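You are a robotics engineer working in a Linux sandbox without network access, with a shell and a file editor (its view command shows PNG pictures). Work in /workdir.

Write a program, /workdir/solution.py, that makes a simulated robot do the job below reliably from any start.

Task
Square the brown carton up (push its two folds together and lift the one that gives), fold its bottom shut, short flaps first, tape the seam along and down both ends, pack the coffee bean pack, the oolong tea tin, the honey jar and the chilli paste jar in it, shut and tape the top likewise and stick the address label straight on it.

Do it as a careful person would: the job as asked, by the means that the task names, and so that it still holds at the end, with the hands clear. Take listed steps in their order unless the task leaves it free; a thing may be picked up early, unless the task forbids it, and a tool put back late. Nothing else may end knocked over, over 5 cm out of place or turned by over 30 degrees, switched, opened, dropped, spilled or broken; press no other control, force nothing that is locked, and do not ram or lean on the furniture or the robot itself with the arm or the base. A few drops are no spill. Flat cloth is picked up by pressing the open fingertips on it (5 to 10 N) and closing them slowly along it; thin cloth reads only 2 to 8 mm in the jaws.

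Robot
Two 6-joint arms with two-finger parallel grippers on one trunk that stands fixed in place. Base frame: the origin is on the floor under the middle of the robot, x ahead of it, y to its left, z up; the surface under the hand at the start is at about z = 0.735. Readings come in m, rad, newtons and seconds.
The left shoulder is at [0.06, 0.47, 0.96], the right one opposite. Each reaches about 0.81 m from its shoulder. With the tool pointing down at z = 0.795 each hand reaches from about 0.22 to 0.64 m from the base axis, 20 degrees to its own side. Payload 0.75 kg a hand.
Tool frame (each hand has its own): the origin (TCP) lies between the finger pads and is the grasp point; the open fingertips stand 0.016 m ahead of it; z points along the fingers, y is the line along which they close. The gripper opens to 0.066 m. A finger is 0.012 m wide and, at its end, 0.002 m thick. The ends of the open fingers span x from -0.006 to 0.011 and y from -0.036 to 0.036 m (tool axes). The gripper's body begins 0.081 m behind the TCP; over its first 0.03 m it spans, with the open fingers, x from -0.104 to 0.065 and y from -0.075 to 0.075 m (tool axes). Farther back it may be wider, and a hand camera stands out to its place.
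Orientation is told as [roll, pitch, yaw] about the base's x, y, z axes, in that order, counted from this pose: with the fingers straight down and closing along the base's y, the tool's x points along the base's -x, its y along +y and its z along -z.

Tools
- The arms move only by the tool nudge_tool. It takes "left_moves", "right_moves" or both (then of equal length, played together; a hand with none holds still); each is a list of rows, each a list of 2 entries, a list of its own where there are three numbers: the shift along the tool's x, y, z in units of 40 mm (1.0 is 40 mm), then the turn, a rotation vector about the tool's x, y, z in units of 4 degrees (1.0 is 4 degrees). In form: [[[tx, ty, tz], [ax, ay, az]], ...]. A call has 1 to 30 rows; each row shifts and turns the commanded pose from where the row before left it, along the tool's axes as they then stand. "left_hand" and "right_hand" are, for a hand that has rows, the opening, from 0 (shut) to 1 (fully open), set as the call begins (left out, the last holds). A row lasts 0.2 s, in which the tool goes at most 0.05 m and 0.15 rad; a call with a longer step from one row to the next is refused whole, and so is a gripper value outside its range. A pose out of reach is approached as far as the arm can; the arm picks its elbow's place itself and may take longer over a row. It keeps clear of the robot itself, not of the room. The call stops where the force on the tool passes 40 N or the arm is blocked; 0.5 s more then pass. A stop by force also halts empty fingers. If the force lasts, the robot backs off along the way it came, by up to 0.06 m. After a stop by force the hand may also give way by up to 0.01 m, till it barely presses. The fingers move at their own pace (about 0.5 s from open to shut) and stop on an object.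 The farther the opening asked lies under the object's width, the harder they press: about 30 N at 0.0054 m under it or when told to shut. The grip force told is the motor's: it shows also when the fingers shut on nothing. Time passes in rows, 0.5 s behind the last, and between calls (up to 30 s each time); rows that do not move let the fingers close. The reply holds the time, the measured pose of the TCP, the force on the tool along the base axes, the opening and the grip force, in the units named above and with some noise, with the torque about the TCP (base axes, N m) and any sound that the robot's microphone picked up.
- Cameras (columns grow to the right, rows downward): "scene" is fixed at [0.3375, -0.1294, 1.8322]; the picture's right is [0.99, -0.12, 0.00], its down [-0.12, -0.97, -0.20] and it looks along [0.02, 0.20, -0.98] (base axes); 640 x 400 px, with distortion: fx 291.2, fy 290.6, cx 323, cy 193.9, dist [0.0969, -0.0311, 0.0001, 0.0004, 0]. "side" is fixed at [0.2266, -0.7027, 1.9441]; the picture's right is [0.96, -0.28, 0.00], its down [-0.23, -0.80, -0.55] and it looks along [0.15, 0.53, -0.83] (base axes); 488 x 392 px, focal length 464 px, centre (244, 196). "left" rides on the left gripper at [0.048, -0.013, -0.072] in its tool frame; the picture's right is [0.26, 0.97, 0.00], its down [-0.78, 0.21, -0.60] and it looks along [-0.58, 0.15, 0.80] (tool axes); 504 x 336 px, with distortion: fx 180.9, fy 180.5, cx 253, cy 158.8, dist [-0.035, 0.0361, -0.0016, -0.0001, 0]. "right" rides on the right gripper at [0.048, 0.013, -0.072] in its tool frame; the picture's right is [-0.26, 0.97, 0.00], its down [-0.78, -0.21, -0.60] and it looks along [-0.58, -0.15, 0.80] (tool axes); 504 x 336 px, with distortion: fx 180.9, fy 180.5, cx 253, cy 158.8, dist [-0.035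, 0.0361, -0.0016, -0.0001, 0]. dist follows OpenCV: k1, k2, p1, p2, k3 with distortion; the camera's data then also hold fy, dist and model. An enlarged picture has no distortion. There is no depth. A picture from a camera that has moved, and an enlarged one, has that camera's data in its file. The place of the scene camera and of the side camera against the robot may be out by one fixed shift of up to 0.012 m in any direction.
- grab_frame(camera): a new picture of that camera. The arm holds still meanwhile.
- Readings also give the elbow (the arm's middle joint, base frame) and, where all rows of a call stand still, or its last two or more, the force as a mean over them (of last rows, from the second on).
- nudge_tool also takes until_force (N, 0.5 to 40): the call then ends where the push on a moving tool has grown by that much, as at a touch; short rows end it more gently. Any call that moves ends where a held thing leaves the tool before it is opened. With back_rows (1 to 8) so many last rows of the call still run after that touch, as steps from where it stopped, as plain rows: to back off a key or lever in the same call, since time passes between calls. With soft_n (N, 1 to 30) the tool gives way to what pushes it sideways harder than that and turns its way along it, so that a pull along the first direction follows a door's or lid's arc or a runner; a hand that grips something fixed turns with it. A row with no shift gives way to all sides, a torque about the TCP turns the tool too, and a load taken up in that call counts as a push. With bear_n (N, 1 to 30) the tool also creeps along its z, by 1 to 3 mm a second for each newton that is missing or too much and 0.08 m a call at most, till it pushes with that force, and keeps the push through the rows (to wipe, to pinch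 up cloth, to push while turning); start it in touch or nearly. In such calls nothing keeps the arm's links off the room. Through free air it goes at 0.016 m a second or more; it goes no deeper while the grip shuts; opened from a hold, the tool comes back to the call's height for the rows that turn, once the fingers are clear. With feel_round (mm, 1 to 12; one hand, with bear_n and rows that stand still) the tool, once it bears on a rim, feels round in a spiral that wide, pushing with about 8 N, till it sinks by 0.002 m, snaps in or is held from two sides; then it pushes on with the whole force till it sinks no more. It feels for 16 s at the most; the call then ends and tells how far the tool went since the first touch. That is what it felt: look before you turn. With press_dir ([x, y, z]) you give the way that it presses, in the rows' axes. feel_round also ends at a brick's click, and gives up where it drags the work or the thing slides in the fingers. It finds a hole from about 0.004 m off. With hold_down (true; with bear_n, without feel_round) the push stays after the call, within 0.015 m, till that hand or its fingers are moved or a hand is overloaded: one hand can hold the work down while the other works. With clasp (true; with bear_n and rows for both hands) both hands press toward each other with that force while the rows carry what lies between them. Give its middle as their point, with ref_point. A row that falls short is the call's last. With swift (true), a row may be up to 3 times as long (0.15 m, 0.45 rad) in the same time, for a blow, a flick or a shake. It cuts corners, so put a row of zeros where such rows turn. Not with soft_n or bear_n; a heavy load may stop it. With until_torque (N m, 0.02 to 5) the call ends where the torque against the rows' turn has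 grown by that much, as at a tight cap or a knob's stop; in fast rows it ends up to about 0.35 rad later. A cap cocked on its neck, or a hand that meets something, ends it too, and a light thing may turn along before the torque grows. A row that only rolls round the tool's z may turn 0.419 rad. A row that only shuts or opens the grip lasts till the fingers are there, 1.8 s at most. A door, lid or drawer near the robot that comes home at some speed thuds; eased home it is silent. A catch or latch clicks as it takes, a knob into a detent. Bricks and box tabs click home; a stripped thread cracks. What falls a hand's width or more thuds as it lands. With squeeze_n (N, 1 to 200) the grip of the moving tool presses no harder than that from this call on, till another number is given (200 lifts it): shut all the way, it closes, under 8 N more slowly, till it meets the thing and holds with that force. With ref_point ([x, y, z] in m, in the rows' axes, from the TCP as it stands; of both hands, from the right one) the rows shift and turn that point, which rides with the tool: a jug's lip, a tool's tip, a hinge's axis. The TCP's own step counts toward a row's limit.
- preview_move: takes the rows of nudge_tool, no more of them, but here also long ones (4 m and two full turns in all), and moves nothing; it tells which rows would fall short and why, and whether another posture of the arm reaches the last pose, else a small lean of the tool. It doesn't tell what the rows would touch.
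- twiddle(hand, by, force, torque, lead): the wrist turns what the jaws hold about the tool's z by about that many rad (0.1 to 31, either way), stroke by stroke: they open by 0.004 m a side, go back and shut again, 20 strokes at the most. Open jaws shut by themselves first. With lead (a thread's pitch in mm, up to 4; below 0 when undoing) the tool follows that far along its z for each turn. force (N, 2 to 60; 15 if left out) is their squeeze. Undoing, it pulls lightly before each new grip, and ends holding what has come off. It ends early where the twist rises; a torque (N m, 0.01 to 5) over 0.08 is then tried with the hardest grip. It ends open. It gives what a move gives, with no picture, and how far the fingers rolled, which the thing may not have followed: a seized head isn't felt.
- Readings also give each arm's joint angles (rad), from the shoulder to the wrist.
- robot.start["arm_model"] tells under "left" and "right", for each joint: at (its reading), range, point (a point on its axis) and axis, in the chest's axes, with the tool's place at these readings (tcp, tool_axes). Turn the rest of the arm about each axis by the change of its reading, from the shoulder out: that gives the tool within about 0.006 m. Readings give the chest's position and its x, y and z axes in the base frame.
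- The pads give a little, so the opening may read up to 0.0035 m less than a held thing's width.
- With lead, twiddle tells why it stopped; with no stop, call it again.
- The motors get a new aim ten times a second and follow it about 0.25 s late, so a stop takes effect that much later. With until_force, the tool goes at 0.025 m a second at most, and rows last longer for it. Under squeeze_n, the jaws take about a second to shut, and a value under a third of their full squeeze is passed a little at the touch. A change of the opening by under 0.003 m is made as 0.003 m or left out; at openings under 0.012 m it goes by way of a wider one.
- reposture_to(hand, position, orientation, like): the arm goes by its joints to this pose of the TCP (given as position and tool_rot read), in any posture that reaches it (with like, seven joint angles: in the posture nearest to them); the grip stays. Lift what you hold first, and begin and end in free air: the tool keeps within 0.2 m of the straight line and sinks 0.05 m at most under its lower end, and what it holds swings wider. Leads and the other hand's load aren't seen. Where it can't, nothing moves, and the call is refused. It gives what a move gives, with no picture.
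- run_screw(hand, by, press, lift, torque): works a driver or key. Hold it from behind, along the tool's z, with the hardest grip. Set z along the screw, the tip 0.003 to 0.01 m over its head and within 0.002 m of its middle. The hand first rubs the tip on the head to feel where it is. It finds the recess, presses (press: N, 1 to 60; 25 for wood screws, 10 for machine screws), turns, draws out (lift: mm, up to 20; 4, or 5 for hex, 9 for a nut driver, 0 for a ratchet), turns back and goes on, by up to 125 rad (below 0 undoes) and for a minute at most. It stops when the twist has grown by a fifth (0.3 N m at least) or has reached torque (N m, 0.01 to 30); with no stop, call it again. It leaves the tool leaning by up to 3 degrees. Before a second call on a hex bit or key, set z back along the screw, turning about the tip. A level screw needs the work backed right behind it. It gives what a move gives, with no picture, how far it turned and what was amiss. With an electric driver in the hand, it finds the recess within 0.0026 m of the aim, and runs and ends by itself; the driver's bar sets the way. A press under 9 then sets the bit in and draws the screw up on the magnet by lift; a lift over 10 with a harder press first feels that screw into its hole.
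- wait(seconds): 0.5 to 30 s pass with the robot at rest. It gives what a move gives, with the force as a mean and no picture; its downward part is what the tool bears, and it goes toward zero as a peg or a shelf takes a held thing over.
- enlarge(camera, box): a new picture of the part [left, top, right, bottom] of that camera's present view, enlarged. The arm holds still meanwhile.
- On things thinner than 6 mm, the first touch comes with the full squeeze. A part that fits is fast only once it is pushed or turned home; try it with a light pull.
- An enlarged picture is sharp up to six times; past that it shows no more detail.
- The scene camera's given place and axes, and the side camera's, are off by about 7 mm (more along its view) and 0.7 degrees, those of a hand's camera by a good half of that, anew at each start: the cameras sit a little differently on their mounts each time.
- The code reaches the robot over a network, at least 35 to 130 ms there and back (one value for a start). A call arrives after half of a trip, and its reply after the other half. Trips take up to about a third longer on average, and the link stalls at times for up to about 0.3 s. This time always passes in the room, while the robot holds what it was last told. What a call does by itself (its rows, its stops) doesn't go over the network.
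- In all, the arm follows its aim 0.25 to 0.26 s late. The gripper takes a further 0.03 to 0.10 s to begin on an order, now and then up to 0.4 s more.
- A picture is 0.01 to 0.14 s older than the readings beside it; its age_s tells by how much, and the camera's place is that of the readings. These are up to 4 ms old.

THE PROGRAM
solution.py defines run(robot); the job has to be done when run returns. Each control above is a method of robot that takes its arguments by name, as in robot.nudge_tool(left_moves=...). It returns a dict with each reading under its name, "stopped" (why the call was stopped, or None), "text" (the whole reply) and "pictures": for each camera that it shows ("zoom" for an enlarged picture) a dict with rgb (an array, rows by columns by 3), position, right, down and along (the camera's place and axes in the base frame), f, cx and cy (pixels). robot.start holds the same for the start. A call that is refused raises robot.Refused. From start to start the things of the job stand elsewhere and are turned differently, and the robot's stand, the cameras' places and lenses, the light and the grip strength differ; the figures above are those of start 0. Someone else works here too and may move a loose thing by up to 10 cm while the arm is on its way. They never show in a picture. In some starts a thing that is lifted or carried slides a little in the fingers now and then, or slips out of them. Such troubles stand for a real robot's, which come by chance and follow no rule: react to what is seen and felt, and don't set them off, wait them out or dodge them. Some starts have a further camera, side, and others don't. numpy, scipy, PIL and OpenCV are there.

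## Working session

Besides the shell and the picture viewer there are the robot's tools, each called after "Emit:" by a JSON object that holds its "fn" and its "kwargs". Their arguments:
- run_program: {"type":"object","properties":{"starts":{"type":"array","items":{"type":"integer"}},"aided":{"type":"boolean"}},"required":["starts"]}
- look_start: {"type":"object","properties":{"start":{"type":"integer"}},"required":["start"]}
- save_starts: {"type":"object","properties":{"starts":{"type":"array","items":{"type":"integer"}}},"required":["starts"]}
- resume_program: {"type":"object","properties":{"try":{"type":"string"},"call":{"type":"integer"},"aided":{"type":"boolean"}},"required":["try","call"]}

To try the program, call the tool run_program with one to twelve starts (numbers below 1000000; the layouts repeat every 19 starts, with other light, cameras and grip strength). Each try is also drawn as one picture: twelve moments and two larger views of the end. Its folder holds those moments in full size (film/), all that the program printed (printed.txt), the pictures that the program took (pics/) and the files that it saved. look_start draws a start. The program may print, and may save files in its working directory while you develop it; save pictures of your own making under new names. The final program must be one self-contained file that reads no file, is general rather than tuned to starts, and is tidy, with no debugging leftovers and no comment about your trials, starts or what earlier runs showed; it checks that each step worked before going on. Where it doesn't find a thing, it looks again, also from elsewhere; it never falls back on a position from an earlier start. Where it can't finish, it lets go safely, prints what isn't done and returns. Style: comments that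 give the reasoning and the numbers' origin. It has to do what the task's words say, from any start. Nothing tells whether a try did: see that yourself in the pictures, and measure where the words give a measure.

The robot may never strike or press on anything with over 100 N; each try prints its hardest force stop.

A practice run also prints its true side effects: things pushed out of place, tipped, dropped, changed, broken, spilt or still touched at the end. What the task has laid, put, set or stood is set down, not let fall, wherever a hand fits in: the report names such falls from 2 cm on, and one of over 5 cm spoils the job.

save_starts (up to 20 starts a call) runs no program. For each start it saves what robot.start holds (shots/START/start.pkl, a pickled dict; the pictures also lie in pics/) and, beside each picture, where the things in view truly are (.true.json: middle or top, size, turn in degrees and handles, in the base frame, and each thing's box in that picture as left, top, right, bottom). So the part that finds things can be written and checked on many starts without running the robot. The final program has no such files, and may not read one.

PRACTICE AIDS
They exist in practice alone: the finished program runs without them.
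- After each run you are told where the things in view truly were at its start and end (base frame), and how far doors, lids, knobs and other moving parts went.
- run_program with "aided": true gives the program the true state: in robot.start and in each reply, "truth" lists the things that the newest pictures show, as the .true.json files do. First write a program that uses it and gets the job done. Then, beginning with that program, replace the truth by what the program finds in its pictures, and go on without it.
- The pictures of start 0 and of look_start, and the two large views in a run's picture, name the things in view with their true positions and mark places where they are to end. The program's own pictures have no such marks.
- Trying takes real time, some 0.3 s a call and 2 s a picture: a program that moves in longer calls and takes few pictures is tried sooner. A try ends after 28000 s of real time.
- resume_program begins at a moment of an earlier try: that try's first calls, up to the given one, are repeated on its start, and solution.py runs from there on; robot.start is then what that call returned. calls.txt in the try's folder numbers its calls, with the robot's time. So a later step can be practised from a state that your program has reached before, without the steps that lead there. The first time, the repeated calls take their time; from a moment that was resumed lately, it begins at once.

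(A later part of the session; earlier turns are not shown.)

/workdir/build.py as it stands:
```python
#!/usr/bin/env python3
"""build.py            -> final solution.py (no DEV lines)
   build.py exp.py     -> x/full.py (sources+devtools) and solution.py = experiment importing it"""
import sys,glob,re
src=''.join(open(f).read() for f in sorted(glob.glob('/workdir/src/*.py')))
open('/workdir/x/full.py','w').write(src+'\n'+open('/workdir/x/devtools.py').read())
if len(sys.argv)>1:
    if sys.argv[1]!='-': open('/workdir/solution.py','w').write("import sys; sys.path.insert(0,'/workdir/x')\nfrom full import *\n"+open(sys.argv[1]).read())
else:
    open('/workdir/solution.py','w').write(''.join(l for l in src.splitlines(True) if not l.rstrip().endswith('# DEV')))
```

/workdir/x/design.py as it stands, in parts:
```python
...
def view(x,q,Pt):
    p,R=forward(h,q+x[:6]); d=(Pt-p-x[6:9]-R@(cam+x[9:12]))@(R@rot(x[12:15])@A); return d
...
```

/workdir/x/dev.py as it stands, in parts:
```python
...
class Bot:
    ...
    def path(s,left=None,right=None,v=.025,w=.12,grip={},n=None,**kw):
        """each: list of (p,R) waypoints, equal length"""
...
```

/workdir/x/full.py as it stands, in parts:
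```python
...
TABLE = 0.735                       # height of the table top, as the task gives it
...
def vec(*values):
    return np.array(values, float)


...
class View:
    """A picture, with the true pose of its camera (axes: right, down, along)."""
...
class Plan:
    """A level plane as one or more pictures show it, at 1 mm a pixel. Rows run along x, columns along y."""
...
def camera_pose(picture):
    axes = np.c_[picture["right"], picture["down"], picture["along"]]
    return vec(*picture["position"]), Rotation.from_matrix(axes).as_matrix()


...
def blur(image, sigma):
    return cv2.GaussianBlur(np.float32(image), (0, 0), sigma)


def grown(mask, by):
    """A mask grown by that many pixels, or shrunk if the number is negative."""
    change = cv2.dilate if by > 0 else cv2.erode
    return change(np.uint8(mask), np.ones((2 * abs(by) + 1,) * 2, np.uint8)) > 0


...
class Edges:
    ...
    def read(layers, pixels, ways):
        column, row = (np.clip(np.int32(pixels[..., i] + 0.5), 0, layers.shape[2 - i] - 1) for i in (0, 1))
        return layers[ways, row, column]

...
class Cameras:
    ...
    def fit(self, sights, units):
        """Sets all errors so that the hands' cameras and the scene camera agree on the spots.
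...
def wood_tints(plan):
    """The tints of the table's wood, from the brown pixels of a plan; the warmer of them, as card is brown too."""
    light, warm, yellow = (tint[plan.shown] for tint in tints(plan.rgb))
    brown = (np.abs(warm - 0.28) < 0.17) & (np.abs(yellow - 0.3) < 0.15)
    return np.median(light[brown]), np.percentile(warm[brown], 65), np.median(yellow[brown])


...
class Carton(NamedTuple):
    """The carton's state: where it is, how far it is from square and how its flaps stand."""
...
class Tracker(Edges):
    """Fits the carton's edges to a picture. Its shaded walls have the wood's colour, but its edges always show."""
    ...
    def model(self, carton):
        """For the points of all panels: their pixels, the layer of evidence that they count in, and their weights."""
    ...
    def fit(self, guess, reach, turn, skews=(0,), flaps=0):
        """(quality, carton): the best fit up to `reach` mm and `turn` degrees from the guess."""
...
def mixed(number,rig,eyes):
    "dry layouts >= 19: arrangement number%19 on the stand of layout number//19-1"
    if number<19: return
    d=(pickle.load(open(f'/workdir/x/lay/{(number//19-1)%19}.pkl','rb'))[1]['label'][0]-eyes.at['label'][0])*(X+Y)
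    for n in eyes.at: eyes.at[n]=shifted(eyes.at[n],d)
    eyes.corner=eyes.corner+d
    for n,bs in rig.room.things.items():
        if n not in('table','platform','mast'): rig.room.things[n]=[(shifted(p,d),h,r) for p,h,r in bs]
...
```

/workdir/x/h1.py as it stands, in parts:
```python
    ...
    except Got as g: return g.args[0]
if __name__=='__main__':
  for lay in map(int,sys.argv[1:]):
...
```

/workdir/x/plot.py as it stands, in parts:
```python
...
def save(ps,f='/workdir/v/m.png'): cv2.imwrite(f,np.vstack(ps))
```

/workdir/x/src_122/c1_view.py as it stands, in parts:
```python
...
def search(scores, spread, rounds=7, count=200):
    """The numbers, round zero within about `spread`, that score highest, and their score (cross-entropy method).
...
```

```bash
cd /workdir; python3 - <<'E'
from PIL import Image
fs=[f'runs/122_start127/pics/{n}_zoom.png' for n in (743,748,762,765,786,792)]
W=480
ims=[Image.open(f).convert('RGB') for f in fs]
ims=[i.resize((W,int(i.height*W/i.width))) for i in ims]
H=max(i.height for i in ims)
m=Image.new('RGB',(3*W,2*H))
for k,i in enumerate(ims): m.paste(i,(k%3*W,k//3*H))
m.save('v/m.png')
E
sed -n '/def tape(/,/def bring_up/p' src/d_steps.py; sed -n '/def strip(/,/def push(/p' src/d_steps.py; sed -n 86,201p src/c5_eyes.py; sed -n 98,185p src/c4_carton.py
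```

```text
    def tape(self, half):
        """Lays one strip, with the carton in its place and its flaps held shut, and puts the gun down to free the hand."""
        self.shove(True)
        self.hold()
        self.take_gun()
        self.strip()
        self.strips.append(half)
        self.return_gun()
        self.eyes.note("taped")  # DEV
        self.gun_is_home()

    def is_taped(self, half):
        """Whether tape shows on the seam's right half. Glare can hide it, so two strips that were heard to run count too."""
        if half in self.strips:
            self.look("carton")
            return self.eyes.taped_to()[:3].all() or self.strips.count(half) > 1
        return False

    def replace_gun(self):
        if not self.gun_is_home():
            self.take_gun()
            self.return_gun()

    def bring_up(self, height):
    def strip(self):
        """Lays one strip of tape: from 45 mm down the right end wall up to the edge, and along the seam past its middle.

        The other half of the seam is out of the gun's reach and has the left hand on it; the carton is turned for that.
        Tape runs off while the roller is pressed on with 4 N or more, which 14 to 18 mm beyond the card make sure of.
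        It stays on the gun while that turns at the edge, and is cut when the gun is lifted by 70 mm."""
        rig, top = self.rig, self.look("carton")
        wall, pressed = -(LONG + CARD / 2 + ROLLER_RADIUS), ROLLER_RADIUS - 0.018

        def gun(s, z, lean):
            """The tool's pose with the roller at s along the seam and z over it, and the gun leaning from upright."""
            u = -Z * np.cos(lean * DEG) - Y * np.sin(lean * DEG)
            return compose(top, compose(posed(np.c_[u, np.cross(u, X), -X], ROLLER, vec(0, s, z + CARD)), self.grasp))

        def up_the_wall(lean, more=0.0):
            stops = (-0.035, 0.005), (-0.01, -0.035), (0.014 + more, -0.035), (0.014 + more, 0.003), (-0.007, 0)
            return [gun(wall + push, z, lean) for push, z in stops]

        def along_the_top(lean, more=0.0):
            stops = (-0.104, 0.035, 0), (-0.104, 0.022, 0), (-0.104, pressed - more, 0), (0.018, pressed - more, -5), (0, 0.04, -5), (-0.1, 0.1, -5)
            return [gun(s, z, lean + turn) for s, z, turn in stops]

        def choose(leans, route_of, roll):
            found = [(*rig.merit("right", route_of(lean), ("carton", "table", "left"), roll=roll), lean) for lean in leans]
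            merit, track, lean = max(found, key=lambda one: min(one[0], 0.6))
            P('   CHOICE tape', round(merit, 2), f'({lean})')  # DEV
            if merit < -0.4:
                raise Trouble("there is no room or reach to run the tape gun")
            return lean, track[0]

        def stroke(route_of, lean, speed, rips):
            """Presses the roller on and rolls it; harder, if the tape was not heard to run off that often."""
            for more in (0, 0.004):
                route = route_of(lean, more)
                rig.move({"right": route[1]}, step=0.012)
                if rig.width("right") < LEVERED:
                    rig.settle("right", rounds=3)
                if rig.width("right") >= LEVERED:       # the gun has slid, and come down on something
                    rig.move({"right": route[0]}, step=0.012)
                    self.check_gun()
                    continue
                rig.heard = ""
                rig.move({"right": route[2]}, step=0.005)
                rig.move({"right": route[3]}, step=speed)
                P('   RIPS', rig.heard.count("rip"), 'SNAP' * ("snap" in rig.heard), np.round(rig.miss("right") * 1000))  # DEV
                if DRY: rig.heard = "rip" * 4  # DEV
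                laid = rig.heard.count("rip") >= rips and "snap" not in rig.heard
                self.eyes.note("rolled")  # DEV
                rig.move({"right": route[4:]}, step=0.011)
                if laid:
                    return
                self.check_gun()
            raise Trouble("the tape does not run off the gun")

        for _ in range(2):      # the gun may sag on the way, and then needs another posture of the arm
            lean, start = choose((-56, -50, -62, -68), up_the_wall, 0)
            rig.travel("right", start)
            before = self.grasp
            self.check_gun()
            if apart(before, self.grasp)[1] < 4 * DEG:
                break
        stroke(up_the_wall, lean, 0.005, 1)
        self.check_gun()
        lean, start = choose((-5, 5, -15), along_the_top, rig.joints("right")[3])
        rig.swing("right", start, place(invert(self.grasp), ROLLER))
        self.check_gun()
        stroke(along_the_top, lean, 0.006, 2)
        self.feel_gun()
        self.eyes.expect(upper=(90,) * 4, taped=True)
        rig.move({"left": shifted(rig.goal("left"), Z * 0.09 + Y * 0.03)}, step=0.015)
        self.busy = ()

    # ------------------------------------------------------ moving the carton

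    def push(self, plan, opening=0):
    def scene(self, centre, radius):
        """An enlarged picture of the scene camera, with the arms masked out."""
        view = self.cameras.zoom(centre, radius)
        if view is None:
            raise Trouble("something has got out of the scene camera's view")
        view.hidden = view.behind(np.concatenate([self.rig.arm_balls(hand) for hand in HANDS]))
        return view

    def close_up(self, hand):
        """A hand camera's picture, with its own fingers and the other arm masked out."""
        view, q = self.cameras.from_hand(hand)
        tool, half = self.rig.arms[hand].tool(q), self.rig.width(hand) / 2
        finger = np.r_[block(vec(0, half + 0.002, TIP), vec(0.007, 0.003, 0)), block(vec(0, half + 0.012, -0.04), vec(0.02, 0.013, 0))]
        view.hidden = view.cover([placed(tool, finger * vec(1, side, 1)) for side in (1, -1)]) | view.behind(self.rig.arm_balls(other_hand(hand)))
        return view

    def hides(self, balls, name):
        """The share of a thing that balls hide from the scene camera."""
        view = self.cameras.whole()
        thing = view.cover(self.room.corners(name))
        return (thing & view.behind(balls)).sum() / max(thing.sum(), 1)

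    def view_of(self, name, wide):
        """A picture of the scene camera round a thing; if wide, as far as someone may have moved it."""
        if name == "carton":
            return self.scene(place(self.carton.top, -Z * 0.04), 0.36 if wide else 0.25)
        view = self.scene(self.at[name][0], (0.28 if name == "gun" else 0.2) if wide else 0.17)
        view.hidden |= view.cover(self.room.corners("carton"))
        return view

    def find(self, name, view, wide, wood=None):
        """Looks for a thing in a picture, near its last place or widely round it. Enters it if it is there."""
        wood = wood or self.wood
        if name == "carton":
            return self.find_carton(view, wide, wood)
        near = self.at[name][0]
        reach = (0.24 if name == "gun" else 0.17) if wide else 0.08
        score, pose = self.FINDERS[name]([view], wood, near, (reach + 0.1 * (name == "gun"),) * 2)
        self.told(name, view, score, pose, wide)  # DEV
        if score > FOUND:
            self.enter(name, pose)
        return score > FOUND

    def find_carton(self, view, wide, wood):
        """Fits the carton as it should be, which is slightly preferred, and as it may be after a step that went wrong.

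        A wide search covers the 10 cm by which someone may have moved it, with a margin."""
        tracker, fits = Tracker(view, wood), []
        for guess in [self.carton] + self.others:
            flaps = 0 if guess.lies() or guess.upper[0] == 90 else 60 if wide else 36
            fits.append(tracker.fit(guess, *((132, 45) if wide else (36, 12)), (-8, 0, 8) if guess.lies() else (0,), flaps))
        quality, carton = max(fits, key=lambda fit: fit[0] + 0.015 * (fit is fits[0]))
        if carton.skew > 83:
            score, flat = find_flat([view], wood, carton.lid()[0][0], (0.3, 0.35))
            carton, quality = flat_carton(flat), max(quality, 0.2) * (score > 0.8)
        self.told("carton", view, quality, carton, wide, [round(fit[0], 2) for fit in fits])  # DEV
        if quality < 0.17 + 0.02 * wide or carton.lid()[0][0][0] < self.corner[0]:
            return False
        self.others, self.quality, self.edges = [], tracker.quality(carton), tracker
        self.enter_carton(carton)
        self.review(tracker)
        return True

    def in_place(self, name, edges, least=0.07, within=0.006):
        """Whether a picture shows the outline of a small thing that near to where it should be."""
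        lines = placed(self.at[name], outline(name))
        tried = np.array(list(product(np.arange(-5, 6) * 0.003, repeat=2)))
        evidence, shift = edges.best(lambda numbers: lines + vec(*numbers, 0), tried, vec(0.002, 0.002))
        self.seen = name, round(evidence, 2), np.round(shift * 1000)  # DEV
        return evidence > least and norm(shift) < within

    def taped_to(self):
        """For six stretches of the seam, from right to left: whether the last look showed both edges of tape there."""
        lines = np.array([[[[np.linspace(vec(x * side, y, CARD), vec(x * side, y + 0.035, CARD), 8)]
                            for x in TAPE_HALF + np.arange(-5, 6) / 1000] for side in (1, -1)] for y in np.arange(-3, 3) * 0.035])
        evidence = self.edges.along(self.edges.fine, placed(self.carton.top, lines)).max(-1).mean(-1)
        P('   TAPE', np.round(evidence, 2))  # DEV
        return evidence > 0.14      # 0.22 to 0.35 with tape, under 0.1 on bare card

    def label_turn(self, expected):
        """By how much the label that the last look showed on the carton is turned from a pose; None if none showed.

        Only its part on the bare flap counts: glare can make the tape as white as it is."""
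        plan = Plan([self.edges.view], expected[0], (0.1, 0.1))
        bare = plan.shown & ~plan.cover([placed(self.carton.top, block(Z * CARD, vec(TAPE_HALF + 0.006, LONG, 0)))])
        white = paper(plan, self.wood) * bare
        area, pose = polished(expected, lambda p: total(white, plan.cover([placed(p, block(0, LABEL))])), (0.004, 0.004, 0.1))
        P('   LABEL', round(area), np.round((pose[0] - expected[0]) * 1000), round(wrap(heading(pose[1][:, 0]) - heading(expected[1][:, 0])) / DEG, 1))  # DEV
        return wrap(heading(pose[1][:, 0]) - heading(expected[1][:, 0])) if area > 1000 else None       # of 4400 square mm

    def review(self, edges):
        """Finds those of the carton's neighbours anew that a picture of it does not show in their places."""
        view, found = edges.view, []
        hidden = view.hidden | view.cover(self.room.corners("carton"))
        for name in [name for name in self.at if name in self.room.things]:
            pixels = view.pixels(placed(self.at[name], outline(name)))
            if view.shows(pixels).all() and not sampled(hidden, pixels).any() and not self.in_place(name, edges):
                P('   REVIEW', *self.seen)  # DEV
                found.append(self.find(name, self.view_of(name, True), True) and name in GOODS)
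        if sum(found) > 1 and all(name in self.room.things for name in GOODS):
            self.enter_tray([self.scene(self.at["honey jar"][0], 0.25)])

    def moved(self, name, hand):
        """Whether a thing is no longer where it was, now that the hand has come up to it and hides part of it."""
        if name != "carton":
            view = self.close_up(hand)
            out = not self.in_place(name, Edges(view))  # DEV
            self.told_moved(name, view, out, *self.seen[1:])  # DEV
            return not self.in_place(name, Edges(view))
        view = self.view_of(name, False)
        quality, carton = Tracker(view, self.wood).fit(self.carton, 32, 6)
        distance, angle = apart(carton.lid()[0], self.carton.lid()[0])
        self.told_moved(name, view, quality < 0.55 * self.quality or distance > 0.008 or angle > 4 * DEG, round(quality, 2), round(self.quality, 2), round(distance * 1000), round(angle / DEG, 1))  # DEV
        # The hands hide some of its edges, so the limits are four times the 2 mm and 1 degree of a fit in full view.
        return quality < 0.55 * self.quality or distance > 0.008 or angle > 4 * DEG

class Tracker(Edges):
    """Fits the carton's edges to a picture. Its shaded walls have the wood's colour, but its edges always show."""

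    STEPS = np.linspace(-0.875, 0.875, 8)
    # Points on a panel, in its half sizes: along the hinge, the free edge and both sides, then over the face.
    MARKS = np.array([(0, y, z) for z, y in product((-1, 1), STEPS)] + [(0, y, z) for y, z in product((-1, 1), STEPS)]
                     + [(0, y, z) for y, z in product(STEPS, (-0.7, 0, 0.7))])

    def __init__(self, view, wood):
        super().__init__(view)
        card = blur(Colours(view.rgb, wood).card, 2) * self.open
        self.fine, self.coarse = np.r_[self.fine, [card]], np.r_[self.coarse, [card]]

    def marks(self, carton):
        """The pixels of all panels' points."""
        return self.view.pixels(np.array([placed(pose, self.MARKS * half) for pose, half, _ in carton.boxes()]))

    def model(self, carton):
        """For the points of all panels: their pixels, the layer of evidence that they count in, and their weights."""
        boxes, eye = carton.boxes(), self.view.pose[0]
        points = np.array([placed(pose, self.MARKS * half) for pose, half, _ in boxes])
        pixels, shown = self.view.pixels(points), points[..., 2] > TABLE - 0.003
        for (at, axes), half, _ in boxes:
            own, seer = (points - at) @ axes, (eye - at) @ axes
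            crossing = own + (seer - own) * (own[..., :1] / (own[..., :1] - seer[0] + 1e-9))
            shown &= ~((own[..., 0] * np.sign(seer[0]) < -0.003) & (np.abs(crossing[..., 1:]) < half[1:] + 0.001).all(-1))
        ways, lengths = self.courses(pixels[:, :32].reshape(12, 4, 8, 2))
        # A hinge shows the more the farther its flap is bent, and it is the flap's to count. Two walls share a corner.
        lengths[:, 0] *= np.r_[np.zeros(4), np.minimum(np.abs(np.r_[carton.upper, carton.lower]) / 40, 1)][:, None]
        lengths[:4, 1:] *= vec(0, 0.5, 0.5)[:, None]
        # Card that faces upward has a colour of its own; a level flap counts as much as 150 pixels of edge.
        level = np.array([pose[1][2, 0] ** 2 * half[1] * half[2] * 1500 for pose, half, _ in boxes])
        weights = np.c_[lengths.reshape(12, 32), np.repeat(level[:, None], 24, 1)] * shown
        return pixels, np.c_[ways.reshape(12, 32), np.full((12, 24), self.WAYS)], weights

    def linear(self, carton, layers, count):
        """A score for arrays of small changes to the first `count` of a carton's numbers."""
        pixels, ways, weights = self.model(carton)
        used = weights > 0
        slopes = np.array([(self.marks(carton.changed(change)) - pixels)[used] for change in np.eye(8)[:count]])
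        return lambda changes: self.read(layers, pixels[used] + np.tensordot(changes, slopes, 1), ways[used]) @ weights[used]

    def refined(self, carton, spread, layers):
        """(score, carton): the best fit within about `spread` of the numbers of Carton.changed."""
        change, best = search(self.linear(carton, layers, len(spread)), spread)
        return best, carton.changed(np.r_[change, np.zeros(8 - len(spread))])

    def with_flaps(self, carton, within):
        """The carton with each upper flap at the angle that fits best, up to `within` degrees from its own.

        A flap's edge looks the same at two angles. But a free flap rests between -36 and 54 degrees, and only a short
        one can lie lower, under the long ones. Hinges are left out: a flap that is seen edge on would pass for one."""
        changes, fits = np.arange(-within, within + 1, 4), []
        for change in changes:
            tried = carton.changed(np.r_[0, 0, 0, 0, [change] * 4])
            pixels, ways, weights = self.model(tried)
            beyond = np.abs(np.clip(tried.upper, -36, (54, 54, 90, 90)) - tried.upper)
            fits.append((self.read(self.fine, pixels, ways) * weights)[4:8, 8:].sum(1) - 0.3 * abs(change) - 10 * beyond)
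        return carton.changed(np.r_[0, 0, 0, 0, changes[np.argmax(fits, axis=0)]])

    def quality(self, carton):
        """The mean evidence along the carton's edges in sight: 0.16 to 0.4 where it truly is, 0 at a chance place."""
        pixels, ways, weights = (part[:, :32] for part in self.model(carton))
        in_sight = (self.read(self.open[None], pixels, 0) * weights).sum()
        return float((self.read(self.fine, pixels, ways) * weights).sum() / max(in_sight, weights.sum() / 4))

    def fit(self, guess, reach, turn, skews=(0,), flaps=0):
        """(quality, carton): the best fit up to `reach` mm and `turn` degrees from the guess."""
        shifts = np.array(list(product(range(-reach, reach + 1, 4), repeat=2)))
        found = []
        for yaw, skew in product(range(-turn, turn + 1, 3), skews):
            carton = guess.changed(vec(0, 0, yaw, skew, 0, 0, 0, 0))
            scores = self.linear(carton, self.coarse, 2)(shifts)
            found.append((scores.max(), carton.changed(np.r_[shifts[scores.argmax()], np.zeros(6)])))
        fits = []
        for _, carton in sorted(found, key=lambda pair: -pair[0])[:3]:
            carton = self.refined(carton, (3, 3, 1.5, 3), self.coarse)[1]
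            if flaps:
                carton = self.with_flaps(carton, flaps)
            fits.append(self.refined(carton, (1.5, 1.5, 0.7, 1.5) + (2,) * 4 * bool(flaps), self.fine))
        carton = max(fits, key=lambda pair: pair[0])[1]
        return self.quality(carton), carton
```

View /workdir/v/m.png

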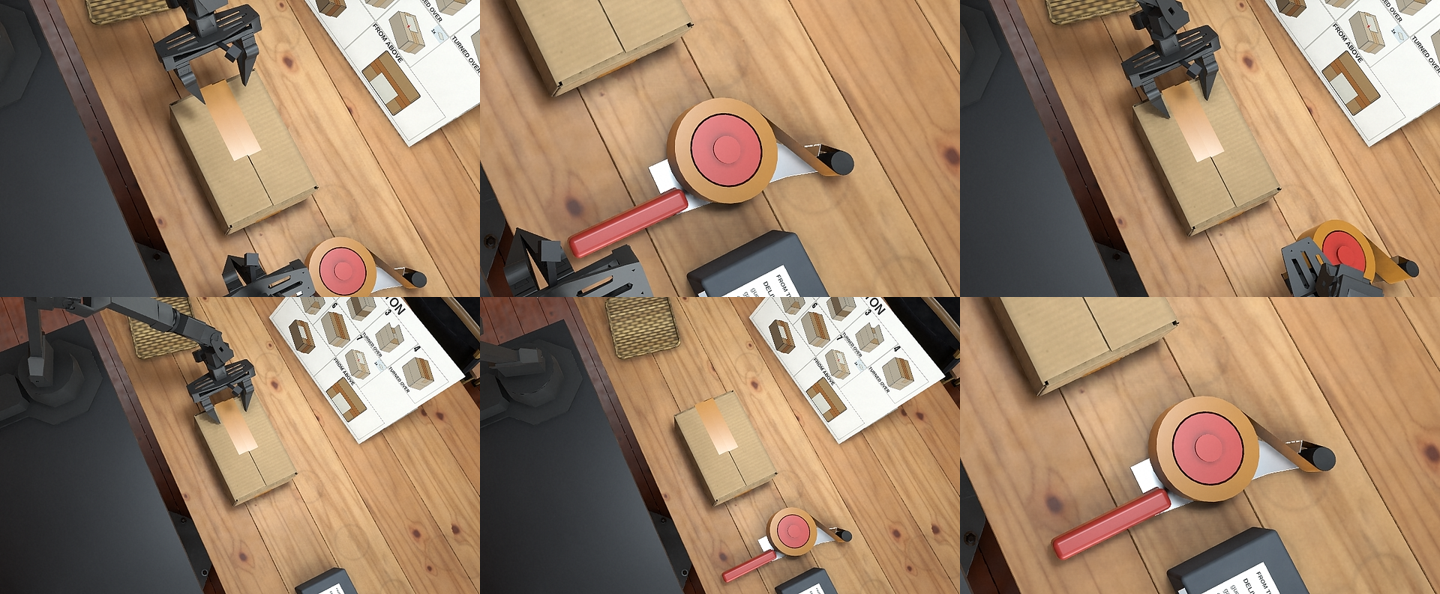

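```bash
cd /workdir; sed -n '/^class View/,$p' src/c1_view.py | grep -n "def \|class " | cut -c1-120; sed -n '/^class Edges/,$p' src/c1_view.py; sed -n '/^class Colours/,/^def /p' src/c*.py | head -30; sed -n '/^def wood_tints/,/^$/p' src/c*.py; cat runs/122_start127/pics/762_zoom.json | tr -d ' \n' | cut -c1-500; echo; grep -h "CARTON #" runs/10[47]_*/log.txt | python3 -c "
import sys,re,numpy as np
q=[];t=[]
for l in sys.stdin:
    m=re.search(r'\[([-0-9., ]+)\]',l); v=max(map(float,m.group(1).split(',')))
    (t if 'up [90 90' in l else q).append(v)
for a in (q,t): print(len(a),np.percentile(a,[0,1,5,25,50,100]))"
```

```text
1:class View:
4:    def __init__(self, picture, pose):
10:    def pixels(self, points):
21:    def shows(self, pixels):
24:    def lifted(self, points, z):
29:    def cover(self, solids):
33:    def behind(self, balls):
39:class Plan:
42:    def __init__(self, views, centre, half):
53:    def pixels(self, points):
56:    def places(self, pixels):
59:    def cover(self, solids):
62:    def find(self, evidence, pattern, reach, yaws=(0,)):
74:def camera_pose(picture):
79:def hulls(shape, outlines):
86:def blur(image, sigma):
90:def grown(mask, by):
96:def ramp(values, low, high):
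101:def tints(rgb, sigma=0.8):
107:def against(inside, outside):
112:def disc_pattern(radius, rim=0.008):
116:def box_pattern(half_u, half_v, rim=0.012):
117:    def pattern(u, v):
123:def sampled(image, pixels):
128:def search(scores, spread, rounds=7, count=200):
142:def polished(pose, score, spread):
148:def total(evidence, mask):
152:class Edges:
157:    def __init__(self, view):
177:    def courses(self, pixels):
184:    def read(layers, pixels, ways):
188:    def along(self, layers, lines):
195:    def best(self, lines_of, tried, spread):
class Edges:
    """How clearly a picture shows an edge at each pixel, for each of eight directions; 0 on average and where hidden."""

    WAYS = 8

    def __init__(self, view):
        self.view = view
        light, warm, yellow = tints(view.rgb)
        image = blur(np.dstack([light, 4 * warm, 1.5 * yellow]), 1)
        slopes = [cv2.Sobel(image, -1, *order) / 8 for order in ((1, 0), (0, 1))]
        self.open = np.float32(1 - view.hidden)
        self.open[[0, -1]] = self.open[:, [0, -1]] = 0
        edges = []
        y, x = np.mgrid[-7:8, -7:8]
        for angle in np.arange(self.WAYS) * np.pi / self.WAYS:
            # The slope across a line adds up along it, while grain and print cancel.
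            c, s = np.cos(angle), np.sin(angle)
            line = np.exp(-(x * c + y * s) ** 2 / 32 - (y * c - x * s) ** 2 / 0.5)
            across = cv2.filter2D(np.float32(c * slopes[1] - s * slopes[0]), -1, line / line.sum())
            strength = np.sqrt((across * across).sum(-1))
            edges.append(strength / (strength + 0.03))
        self.fine = np.array([(edge - blur(edge, 8)) * self.open for edge in edges])
        wide = [blur(cv2.dilate(edge, np.ones((3, 3))), 1.5) for edge in edges]
        self.coarse = np.array([(edge - blur(edge, 8)) * self.open for edge in wide])

    def courses(self, pixels):
        """For points along lines (the last axis but one): the lines' directions there, and the lengths between them."""
        sides = np.gradient(pixels, axis=-2)
        ways = np.round(np.arctan2(sides[..., 1], sides[..., 0]) / np.pi * self.WAYS).astype(int) % self.WAYS
        return ways, np.minimum(np.linalg.norm(sides, axis=-1), 50)

    @staticmethod
    def read(layers, pixels, ways):
        column, row = (np.clip(np.int32(pixels[..., i] + 0.5), 0, layers.shape[2 - i] - 1) for i in (0, 1))
        return layers[ways, row, column]

    def along(self, layers, lines):
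        """The mean evidence along the parts in sight of lines in the room: an array (..., line, point, 3)."""
        pixels = self.view.pixels(lines)
        ways, lengths = self.courses(pixels)
        in_sight = (self.read(self.open[None], pixels, 0) * lengths).sum((-1, -2))
        return (self.read(layers, pixels, ways) * lengths).sum((-1, -2)) / (in_sight + 20)

    def best(self, lines_of, tried, spread):
        """(evidence, numbers): the numbers, near one of those tried, for which lines_of(numbers) fit best."""
        found = []
        for index in np.argsort(-self.along(self.coarse, np.array([lines_of(numbers) for numbers in tried])))[:3]:
            numbers = tried[index]
            for layers, steps in ((self.coarse, spread), (self.fine, spread / 2)):
                lines = lines_of(numbers)
                slopes = np.array([lines_of(numbers + step) - lines for step in np.diag(steps)])
                change, value = search(lambda c: self.along(layers, lines + np.tensordot(c, slopes, 1)) - 0.0003 * (c * c).sum(1),
                                       np.ones(len(steps)))
                numbers = numbers + change * steps
            found.append((value, numbers))
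        return max(found, key=lambda pair: pair[0])
class Colours:
    """Evidence (-1 to 1) for each material in a picture. The tints count from the table's wood, which takes out the
    camera's colour cast; the card is 0.10 less warm than the wood, white and grey 0.27 less warm and 0.3 less yellow."""

    def __init__(self, rgb, wood):
        self.light, self.warm, self.yellow = (tint - own for tint, own in zip(tints(rgb), wood))
        self.clipped = rgb[..., 0] > 250
        self.grey = np.minimum(ramp(-self.warm, 0.1, 0.2), ramp(-self.yellow, 0.1, 0.22))
        self.red = ramp(self.warm - self.yellow, 0.2, 0.6)
        self.white = np.minimum(self.grey, ramp(blur(rgb.min(-1), 0.8) / min(np.exp(wood[0] + 0.5), 255), 0.6, 0.9))
        self.black = np.minimum(self.grey, ramp(-self.light, 0.3, 0.7))
        card = np.minimum(ramp(-self.warm, 0.01, 0.09), ramp(-np.abs(self.yellow), -0.16, -0.08))
        self.card = np.float32(np.where((self.grey > 0) | self.clipped & (card > -0.5), 0, card))


def wood_tints(plan):
def wood_tints(plan):
    """The tints of the table's wood, from the brown pixels of a plan; the warmer of them, as card is brown too."""
    light, warm, yellow = (tint[plan.shown] for tint in tints(plan.rgb))
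    brown = (np.abs(warm - 0.28) < 0.17) & (np.abs(yellow - 0.3) < 0.15)
    return np.median(light[brown]), np.percentile(warm[brown], 65), np.median(yellow[brown])

{"position":[0.2205,-0.0264,1.787],"right":[0.9083,-0.4182,0.0],"down":[-0.4023,-0.8737,-0.2735],"along":[0.1144,0.2484,-0.9619],"f":813.6,"cx":251.5,"cy":160.4,"age_s":0.11}

246 [0.08   0.1    0.2125 0.27   0.29   0.36  ]
160 [0.13   0.1759 0.21   0.24   0.27   0.36  ]
```

```bash
cd /workdir; ./build.py - ; cat > x/q127.py <<'E'
import sys,json,glob
sys.path.insert(0,'/workdir/x')
from full import *
from PIL import Image
def load(f):
    p=json.load(open(f.replace('.png','.json'))); p['rgb']=np.array(Image.open(f).convert('RGB'))
    p={k:(np.array(v) if isinstance(v,list) else v) for k,v in p.items()}
    return View(p,camera_pose(p))
def dark(view):
    m=(blur(np.float32(view.rgb.max(-1)),2)<110)&(np.ptp(view.rgb,axis=-1)<30)
    return grown(m,5)>0
if __name__=='__main__':
  run=sys.argv[1]; x,y=map(float,sys.argv[2:4])
  for n in sys.argv[4:]:
    v=load(f'runs/{run}/pics/{n}_zoom.png'); wood=wood_tints(Plan([v],vec(0.48,0.1,TABLE),(0.17,0.5)))
    for hid in (0,1):
        if hid: v.hidden=dark(v)
        t=Tracker(v,wood); g=Carton((vec(x,y,0.838),np.eye(3)),0,(90,)*4,(90,)*4,True)
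        q,c=t.fit(g,36,12); q2,c2=t.fit(g,132,45)
        pixels, ways, weights = (part[:, :32] for part in t.model(c))
        ev=(t.read(t.fine,pixels,ways)*weights).reshape(12,4,8).sum(-1); w=(weights*t.read(t.open[None],pixels,0)).reshape(12,4,8).sum(-1)
        print(n,hid,round(q,3),np.round(c.top[0],3),round(q2,3),np.round(c2.top[0],3),' '.join(f'{i}{j}:{ev[i,j]/w[i,j]:.2f}/{w[i,j]:.0f}' for i in range(12) for j in range(4) if w[i,j]>15))
E
python3 x/q127.py 122_start127 0.41 0.13 740 743 762 765 786 805 808
```

```text
740 0 0.181 [0.394 0.145 0.838] 0.181 [0.394 0.145 0.838] 40:0.31/179 41:0.26/180 42:0.15/43 43:0.31/41 50:0.36/181 51:0.27/180 52:0.26/42 53:0.19/44 60:0.22/73 61:0.00/45 70:0.05/109 71:-0.03/31 81:-0.10/41 90:-0.01/145 91:-0.13/41 101:0.03/41 102:-0.04/56 110:0.21/114
740 1 0.187 [0.394 0.145 0.838] 0.187 [0.394 0.145 0.838] 40:0.31/178 41:0.26/179 42:0.21/43 43:0.36/41 50:0.37/181 51:0.27/180 52:0.32/37 53:-0.08/39 60:0.29/103 61:0.01/30 70:0.04/124 71:-0.02/31 81:-0.09/41 90:0.00/165 91:-0.10/41 101:0.02/27 110:0.25/114 113:-0.08/45
743 0 0.169 [0.394 0.144 0.838] 0.169 [0.394 0.144 0.838] 40:0.29/179 41:0.24/180 42:0.12/43 43:0.21/41 50:0.38/181 51:0.24/180 52:0.24/42 53:0.19/44 60:0.14/73 61:0.02/45 70:0.05/125 71:-0.06/31 81:-0.12/41 90:0.01/145 91:-0.14/41 101:0.02/41 102:-0.07/56 110:0.25/114
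743 1 0.167 [0.394 0.141 0.838] 0.167 [0.394 0.141 0.838] 40:0.29/178 41:0.25/179 42:0.27/43 43:0.30/15 50:0.37/182 51:0.22/181 52:-0.14/26 53:0.29/45 60:-0.13/44 61:0.03/30 70:0.12/109 71:-0.01/46 72:0.34/16 81:-0.14/41 90:0.01/123 91:-0.10/41 101:0.02/41 110:0.16/114 113:0.05/60
762 0 0.165 [0.397 0.14  0.838] 0.165 [0.397 0.14  0.838] 40:0.30/179 41:0.22/180 42:0.25/43 43:0.17/41 50:0.37/181 51:0.19/180 52:0.17/42 53:0.19/45 60:0.01/73 61:0.01/45 70:0.11/109 71:-0.02/31 81:-0.13/41 90:0.04/145 91:-0.15/41 101:0.02/41 102:-0.01/56 110:0.23/114
762 1 0.168 [0.397 0.138 0.838] 0.168 [0.397 0.138 0.838] 40:0.30/178 41:0.22/179 42:0.21/43 50:0.36/182 51:0.18/159 53:0.26/45 60:-0.15/29 61:0.04/30 70:0.23/109 71:0.01/46 81:-0.13/41 90:0.05/145 91:-0.12/41 101:0.04/41 110:0.14/114 113:0.03/60
765 0 0.163 [0.399 0.14  0.838] 0.163 [0.399 0.14  0.838] 40:0.31/124 41:0.17/125 42:0.26/30 43:0.11/29 50:0.34/127 51:0.20/126 52:0.12/29 53:0.08/31 60:0.14/62 61:0.04/21 70:0.17/87 71:-0.07/21 81:-0.11/29 90:-0.06/115 91:-0.10/29 101:0.03/29 110:0.27/80 113:0.13/42
765 1 0.159 [0.398 0.136 0.838] 0.159 [0.398 0.136 0.838] 40:0.31/125 41:0.19/125 42:0.17/30 50:0.35/127 51:0.19/111 53:0.29/31 60:-0.23/21 61:0.05/21 70:0.29/87 71:-0.06/21 81:-0.09/29 90:-0.06/116 91:-0.10/29 101:0.03/29 110:0.12/80 113:0.11/42
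786 0 0.201 [0.398 0.14  0.838] 0.201 [0.398 0.14  0.838] 40:0.34/124 41:0.23/125 42:0.23/30 43:0.39/29 50:0.37/127 51:0.26/126 52:0.34/29 53:0.05/31 60:0.31/62 61:0.05/21 70:0.16/87 71:-0.06/21 81:-0.12/29 90:-0.05/115 91:-0.13/29 101:0.04/29 110:0.28/80 113:0.07/42
786 1 0.201 [0.398 0.14  0.838] 0.201 [0.398 0.14  0.838] 40:0.34/124 41:0.23/125 42:0.23/30 43:0.39/29 50:0.37/127 51:0.26/126 52:0.34/29 53:0.05/31 60:0.31/62 61:0.05/21 70:0.16/87 71:-0.06/21 81:-0.12/29 90:-0.05/115 91:-0.13/29 101:0.04/29 110:0.28/80 113:0.07/42
805 0 0.152 [0.401 0.135 0.838] 0.152 [0.401 0.135 0.838] 40:0.31/179 41:0.21/180 42:0.22/43 43:0.18/41 50:0.37/182 51:0.21/181 52:0.22/42 53:0.03/45 60:0.03/118 61:0.01/30 70:0.14/125 71:-0.04/31 81:-0.15/41 90:-0.01/166 91:-0.11/41 101:0.01/28 102:-0.09/56 110:0.22/114 113:-0.04/45
805 1 0.166 [0.401 0.132 0.838] 0.166 [0.401 0.132 0.838] 40:0.31/179 41:0.21/180 42:0.25/43 50:0.37/183 51:0.22/160 53:0.22/28 60:-0.10/29 61:0.01/30 70:0.24/109 71:0.00/31 81:-0.15/41 90:0.02/166 91:-0.13/41 101:0.04/27 110:0.11/100 113:-0.03/60
808 0 0.152 [0.4   0.137 0.838] 0.152 [0.4   0.137 0.838] 40:0.31/124 41:0.18/125 42:0.24/30 43:0.12/29 50:0.37/127 51:0.20/126 52:0.15/29 53:0.08/31 60:0.14/52 61:0.03/21 70:0.17/87 71:-0.10/21 81:-0.11/29 90:-0.11/101 91:-0.06/29 101:0.04/29 110:0.28/80 113:-0.15/42
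808 1 0.147 [0.401 0.131 0.838] 0.147 [0.401 0.131 0.838] 40:0.33/125 41:0.18/125 42:0.17/30 50:0.37/127 51:0.19/111 53:0.29/31 60:-0.19/21 61:0.05/21 70:0.26/87 71:-0.04/21 81:-0.10/29 90:-0.21/101 91:-0.09/29 101:0.02/29 110:0.14/80 113:-0.03/42
```

```bash
cd /workdir; sed -n 12,23p src/c5_eyes.py; sed -n '/def swing/,/def gaps/p' src/b_rig.py; grep -n "reposture" runs/122_start123/calls.txt | cut -d: -f2 | tr '\n' ';'; echo; grep -n "reposture" runs/122_start131/calls.txt | cut -d: -f2 | tr '\n' ';'; grep -h "posture it needs" runs/*/log.txt | sort | uniq -c; grep -n -B4 "posture it needs" runs/*/log.txt | cut -c1-230 | tail -20
```

```text
    BOXES = {"gun": [(0 * Z, vec(0.054, 0.054, GUN_HALF), 0.054), (vec(-0.125, -0.026, 0), vec(0.065, 0.01, 0.02)),
                     (vec(0.085, -0.045, 0), vec(0.033, 0.028, GUN_HALF), 0.02), (vec(-0.05, -0.005, -0.026), vec(0.022, 0.027, 0.003))],
             "label": [(vec(0.026, 0, -0.0375), vec(0.059, 0.06, 0.0375)), (0 * Z, LABEL)],
             **{name: [(Z * size[2] / 2, vec(*size[:3]) / 2, size[0] / 2 * (size[0] == size[1]))] for name, size in GOODS.items()}}

    def __init__(self, rig):
        self.rig, self.room, self.cameras = rig, rig.room, Cameras(rig)
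        self.at, self.wood, self.corner = {}, None, None
        self.carton, self.others = Carton(BASE), []     # the carton as it should be, and as it may be if a step has gone wrong
        self.quality, self.edges = 0.0, None    # how well its edges showed at the last look, and that picture's edges
        self.unsure = []                        # the things that the survey did not show clearly

    def swing(self, hand, q, point=None):
        """Goes evenly by the joints to the joint readings q: unlike a straight move, this can pass the straight wrist.

        With a `point` of the tool, the first three joints bend the way so that this point goes in a flat arc."""
        arm = self.arms[hand]
        for bend in (0.12, 0.25, 0.4):
            track = list(arm.sweep(arm.goal, q))
            if point is not None:
                line = np.linspace(place(arm.tool(arm.goal), point), place(arm.tool(q), point), len(track) + 1)[1:]
                for p, target, t in zip(track, line, np.linspace(0, np.pi, len(track) + 1)[1:]):
                    target = target + Z * 0.025 * np.sin(t)
                    p[:3] = least_squares(lambda x: place(arm.tool(np.r_[x, p[3:]]), point) - target, p[:3]).x
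            if self.joints(hand)[4] * q[4] < 0:
                # Rows tell only the tool's pose, not which way the wrist is to bend. A short move by the joints does.
                before = [p for p in track if p[4] * q[4] < 0 and abs(p[4]) > bend]
                across, *track = [p for p in track if p[4] * q[4] > 0 and abs(p[4]) > bend] + [q, q]
                if before and not self.follow({hand: before}) and self.reading["stopped"]:
                    break
                self.reposture(hand, across)
            if self.joints(hand)[4] * q[4] > 0 and self.follow({hand: track}) and np.abs(self.joints(hand) - q).max() < 0.3:
                return
            if self.reading["stopped"]:
                break
            arm.goal = self.joints(hand)
        raise Stop(f"the {hand} arm does not get into the posture it needs")

    def reposture(self, hand, q):
        arm = self.arms[hand]
        pose = arm.aim(q)
        try:
            self.reading = self.robot.reposture_to(
                hand=hand, position=pose[0].tolist(), like=np.insert(q, 2, 0.0).tolist(),
                orientation=Rotation.from_matrix(pose[1] @ DOWN).as_euler("xyz").tolist())
        except self.robot.Refused:
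            P("   !! REFUSED reposture", hand, q, self.joints(hand), sys.exc_info()[1])  # DEV
            return
        log_move(self, [hand], 'reposture' if np.abs(self.joints(hand) - q).max() > .15 else None)  # DEV
        arm.command = pose
        if self.reading["stopped"]:
            arm.restart(self.joints(hand))
            raise Stop(f"the {hand} arm has met something")

    # ------------------------------------------------------------ planning

    def gaps(self, hand, track, skip=(), opening=None):
25 43.5 s reposture_to;47 84.1 s reposture_to;67 124.8 s reposture_to;89 165.1 s reposture_to;307 602.9 s reposture_to;322 622.0 s reposture_to;405 773.6 s reposture_to;418 801.2 s reposture_to;433 825.7 s reposture_to;436 835.0 s reposture_to;449 860.5 s reposture_to;453 871.8 s reposture_to;625 1186.1 s reposture_to;655 1248.5 s reposture_to;690 1321.2 s reposture_to;707 1343.8 s reposture_to;735 1396.0 s reposture_to;766 1446.6 s reposture_to;783 1476.6 s reposture_to;796 1495.9 s reposture_to;
25 42.8 s reposture_to;47 83.0 s reposture_to;67 123.3 s reposture_to;89 163.4 s reposture_to;274 547.4 s reposture_to;287 563.9 s reposture_to;301 591.5 s reposture_to;317 615.0 s reposture_to;353 684.5 s reposture_to;365 699.9 s reposture_to;380 728.9 s reposture_to;396 754.1 s reposture_to;414 796.2 s reposture_to;418 805.9 s reposture_to;436 840.0 s reposture_to;440 849.9 s reposture_to;460 880.6 s reposture_to;463 889.1 s reposture_to;589 1131.5 s reposture_to;619 1193.3 s reposture_to;637 1226.7 s reposture_to;676 1289.4 s reposture_to;723 1374.0 s reposture_to;772 1451.7 s reposture_to;      4    !! MISHAP carry2 the right arm does not get into the posture it needs
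      2 TROUBLE tape1 the right arm does not get into the posture it needs
runs/105_start45/log.txt-173-   !! ['begin', 'travel', 'swing'] ['right hand out of reach, approached as far as the arm can: row 1 (row 1: the arm would meet the other arm; short by 0.008 m and 0.035 rad)']
runs/105_start45/log.txt:174:   !! MISHAP carry2 the right arm does not get into the posture it needs
--
runs/105_start45/log.txt-184-#410 t=703.3 r [ 0.321 -0.025  0.915] e[ -4 -21   7] r[ 1.8 -0.2 -1.9] F[-2.3 -6.2 -0.7] w0.0354 0.0 q[ 1.24  0.87  0.81 -0.61  1.96  1.05]
runs/105_start45/log.txt-185-   !! ['begin', 'travel', 'swing'] ['right hand out of reach, approached as far as the arm can: row 1 (row 1: the arm would meet the other arm; short by 0.01 m and 0.017 rad)']
runs/105_start45/log.txt-186-#411 t=704.0 r [ 0.321 -0.025  0.915] e[ -4 -21   7] r[ 1.9 -0.2 -1.9] F[-1.9 -5.6 -0.2] w0.0354 0.0 q[ 1.24  0.87  0.81 -0.61  1.96  1.05]
runs/105_start45/log.txt-187-   !! ['begin', 'travel', 'swing'] ['right hand out of reach, approached as far as the arm can: row 1 (row 1: the arm would meet the other arm; short by 0.01 m and 0.017 rad)']
runs/105_start45/log.txt:188:   !! MISHAP carry2 the right arm does not get into the posture it needs
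--
runs/105_start45/log.txt-198-#423 t=731.7 r [ 0.321 -0.025  0.915] e[ -6 -21  11] r[ 2.  -0.4 -1.2] F[-2.2 -6.5 -0.5] w0.0354 0.0 q[ 1.24  0.86  0.82 -0.62  1.96  1.05]
runs/105_start45/log.txt-199-   !! ['begin', 'travel', 'swing'] ['right hand out of reach, approached as far as the arm can: row 1 (row 1: the arm would meet the other arm; short by 0.009 m and 0.0 rad)']
runs/105_start45/log.txt-200-#424 t=732.5 r [ 0.321 -0.025  0.915] e[ -6 -21  11] r[ 2.  -0.4 -1.3] F[-2.2 -5.5 -0.4] w0.0354 0.0 q[ 1.24  0.86  0.82 -0.62  1.96  1.05]
runs/105_start45/log.txt-201-   !! ['begin', 'travel', 'swing'] ['right hand out of reach, approached as far as the arm can: row 1 (row 1: the arm would meet the other arm; short by 0.009 m and 0.0 rad)']
runs/105_start45/log.txt:202:   !! MISHAP carry2 the right arm does not get into the posture it needs
--
runs/105_start47/log.txt-173-#385 t=683.6 r [ 0.349 -0.08   0.927] e[  5 -79  46] r[17.2  6.6 -1.7] F[-2.1 -4.5 -0.5] w0.0353 0.1 q[ 0.87  0.32  1.44 -0.11  1.45  0.87]
runs/105_start47/log.txt-174-   !! ['begin', 'travel', 'swing'] ['right hand out of reach, approached as far as the arm can: row 1 (row 1: the arm would meet the other arm; short by 0.017 m and 0.07 rad)']
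runs/105_start47/log.txt-175-#386 t=684.4 r [ 0.349 -0.08   0.927] e[  5 -79  47] r[17.3  6.5 -1.6] F[-1.9 -3.9 -0.8] w0.0353 0.0 q[ 0.87  0.31  1.44 -0.11  1.45  0.87]
runs/105_start47/log.txt-176-   !! ['begin', 'travel', 'swing'] ['right hand out of reach, approached as far as the arm can: row 1 (row 1: the arm would meet the other arm; short by 0.017 m and 0.07 rad)']
runs/105_start47/log.txt:177:   !! MISHAP carry2 the right arm does not get into the posture it needs
```

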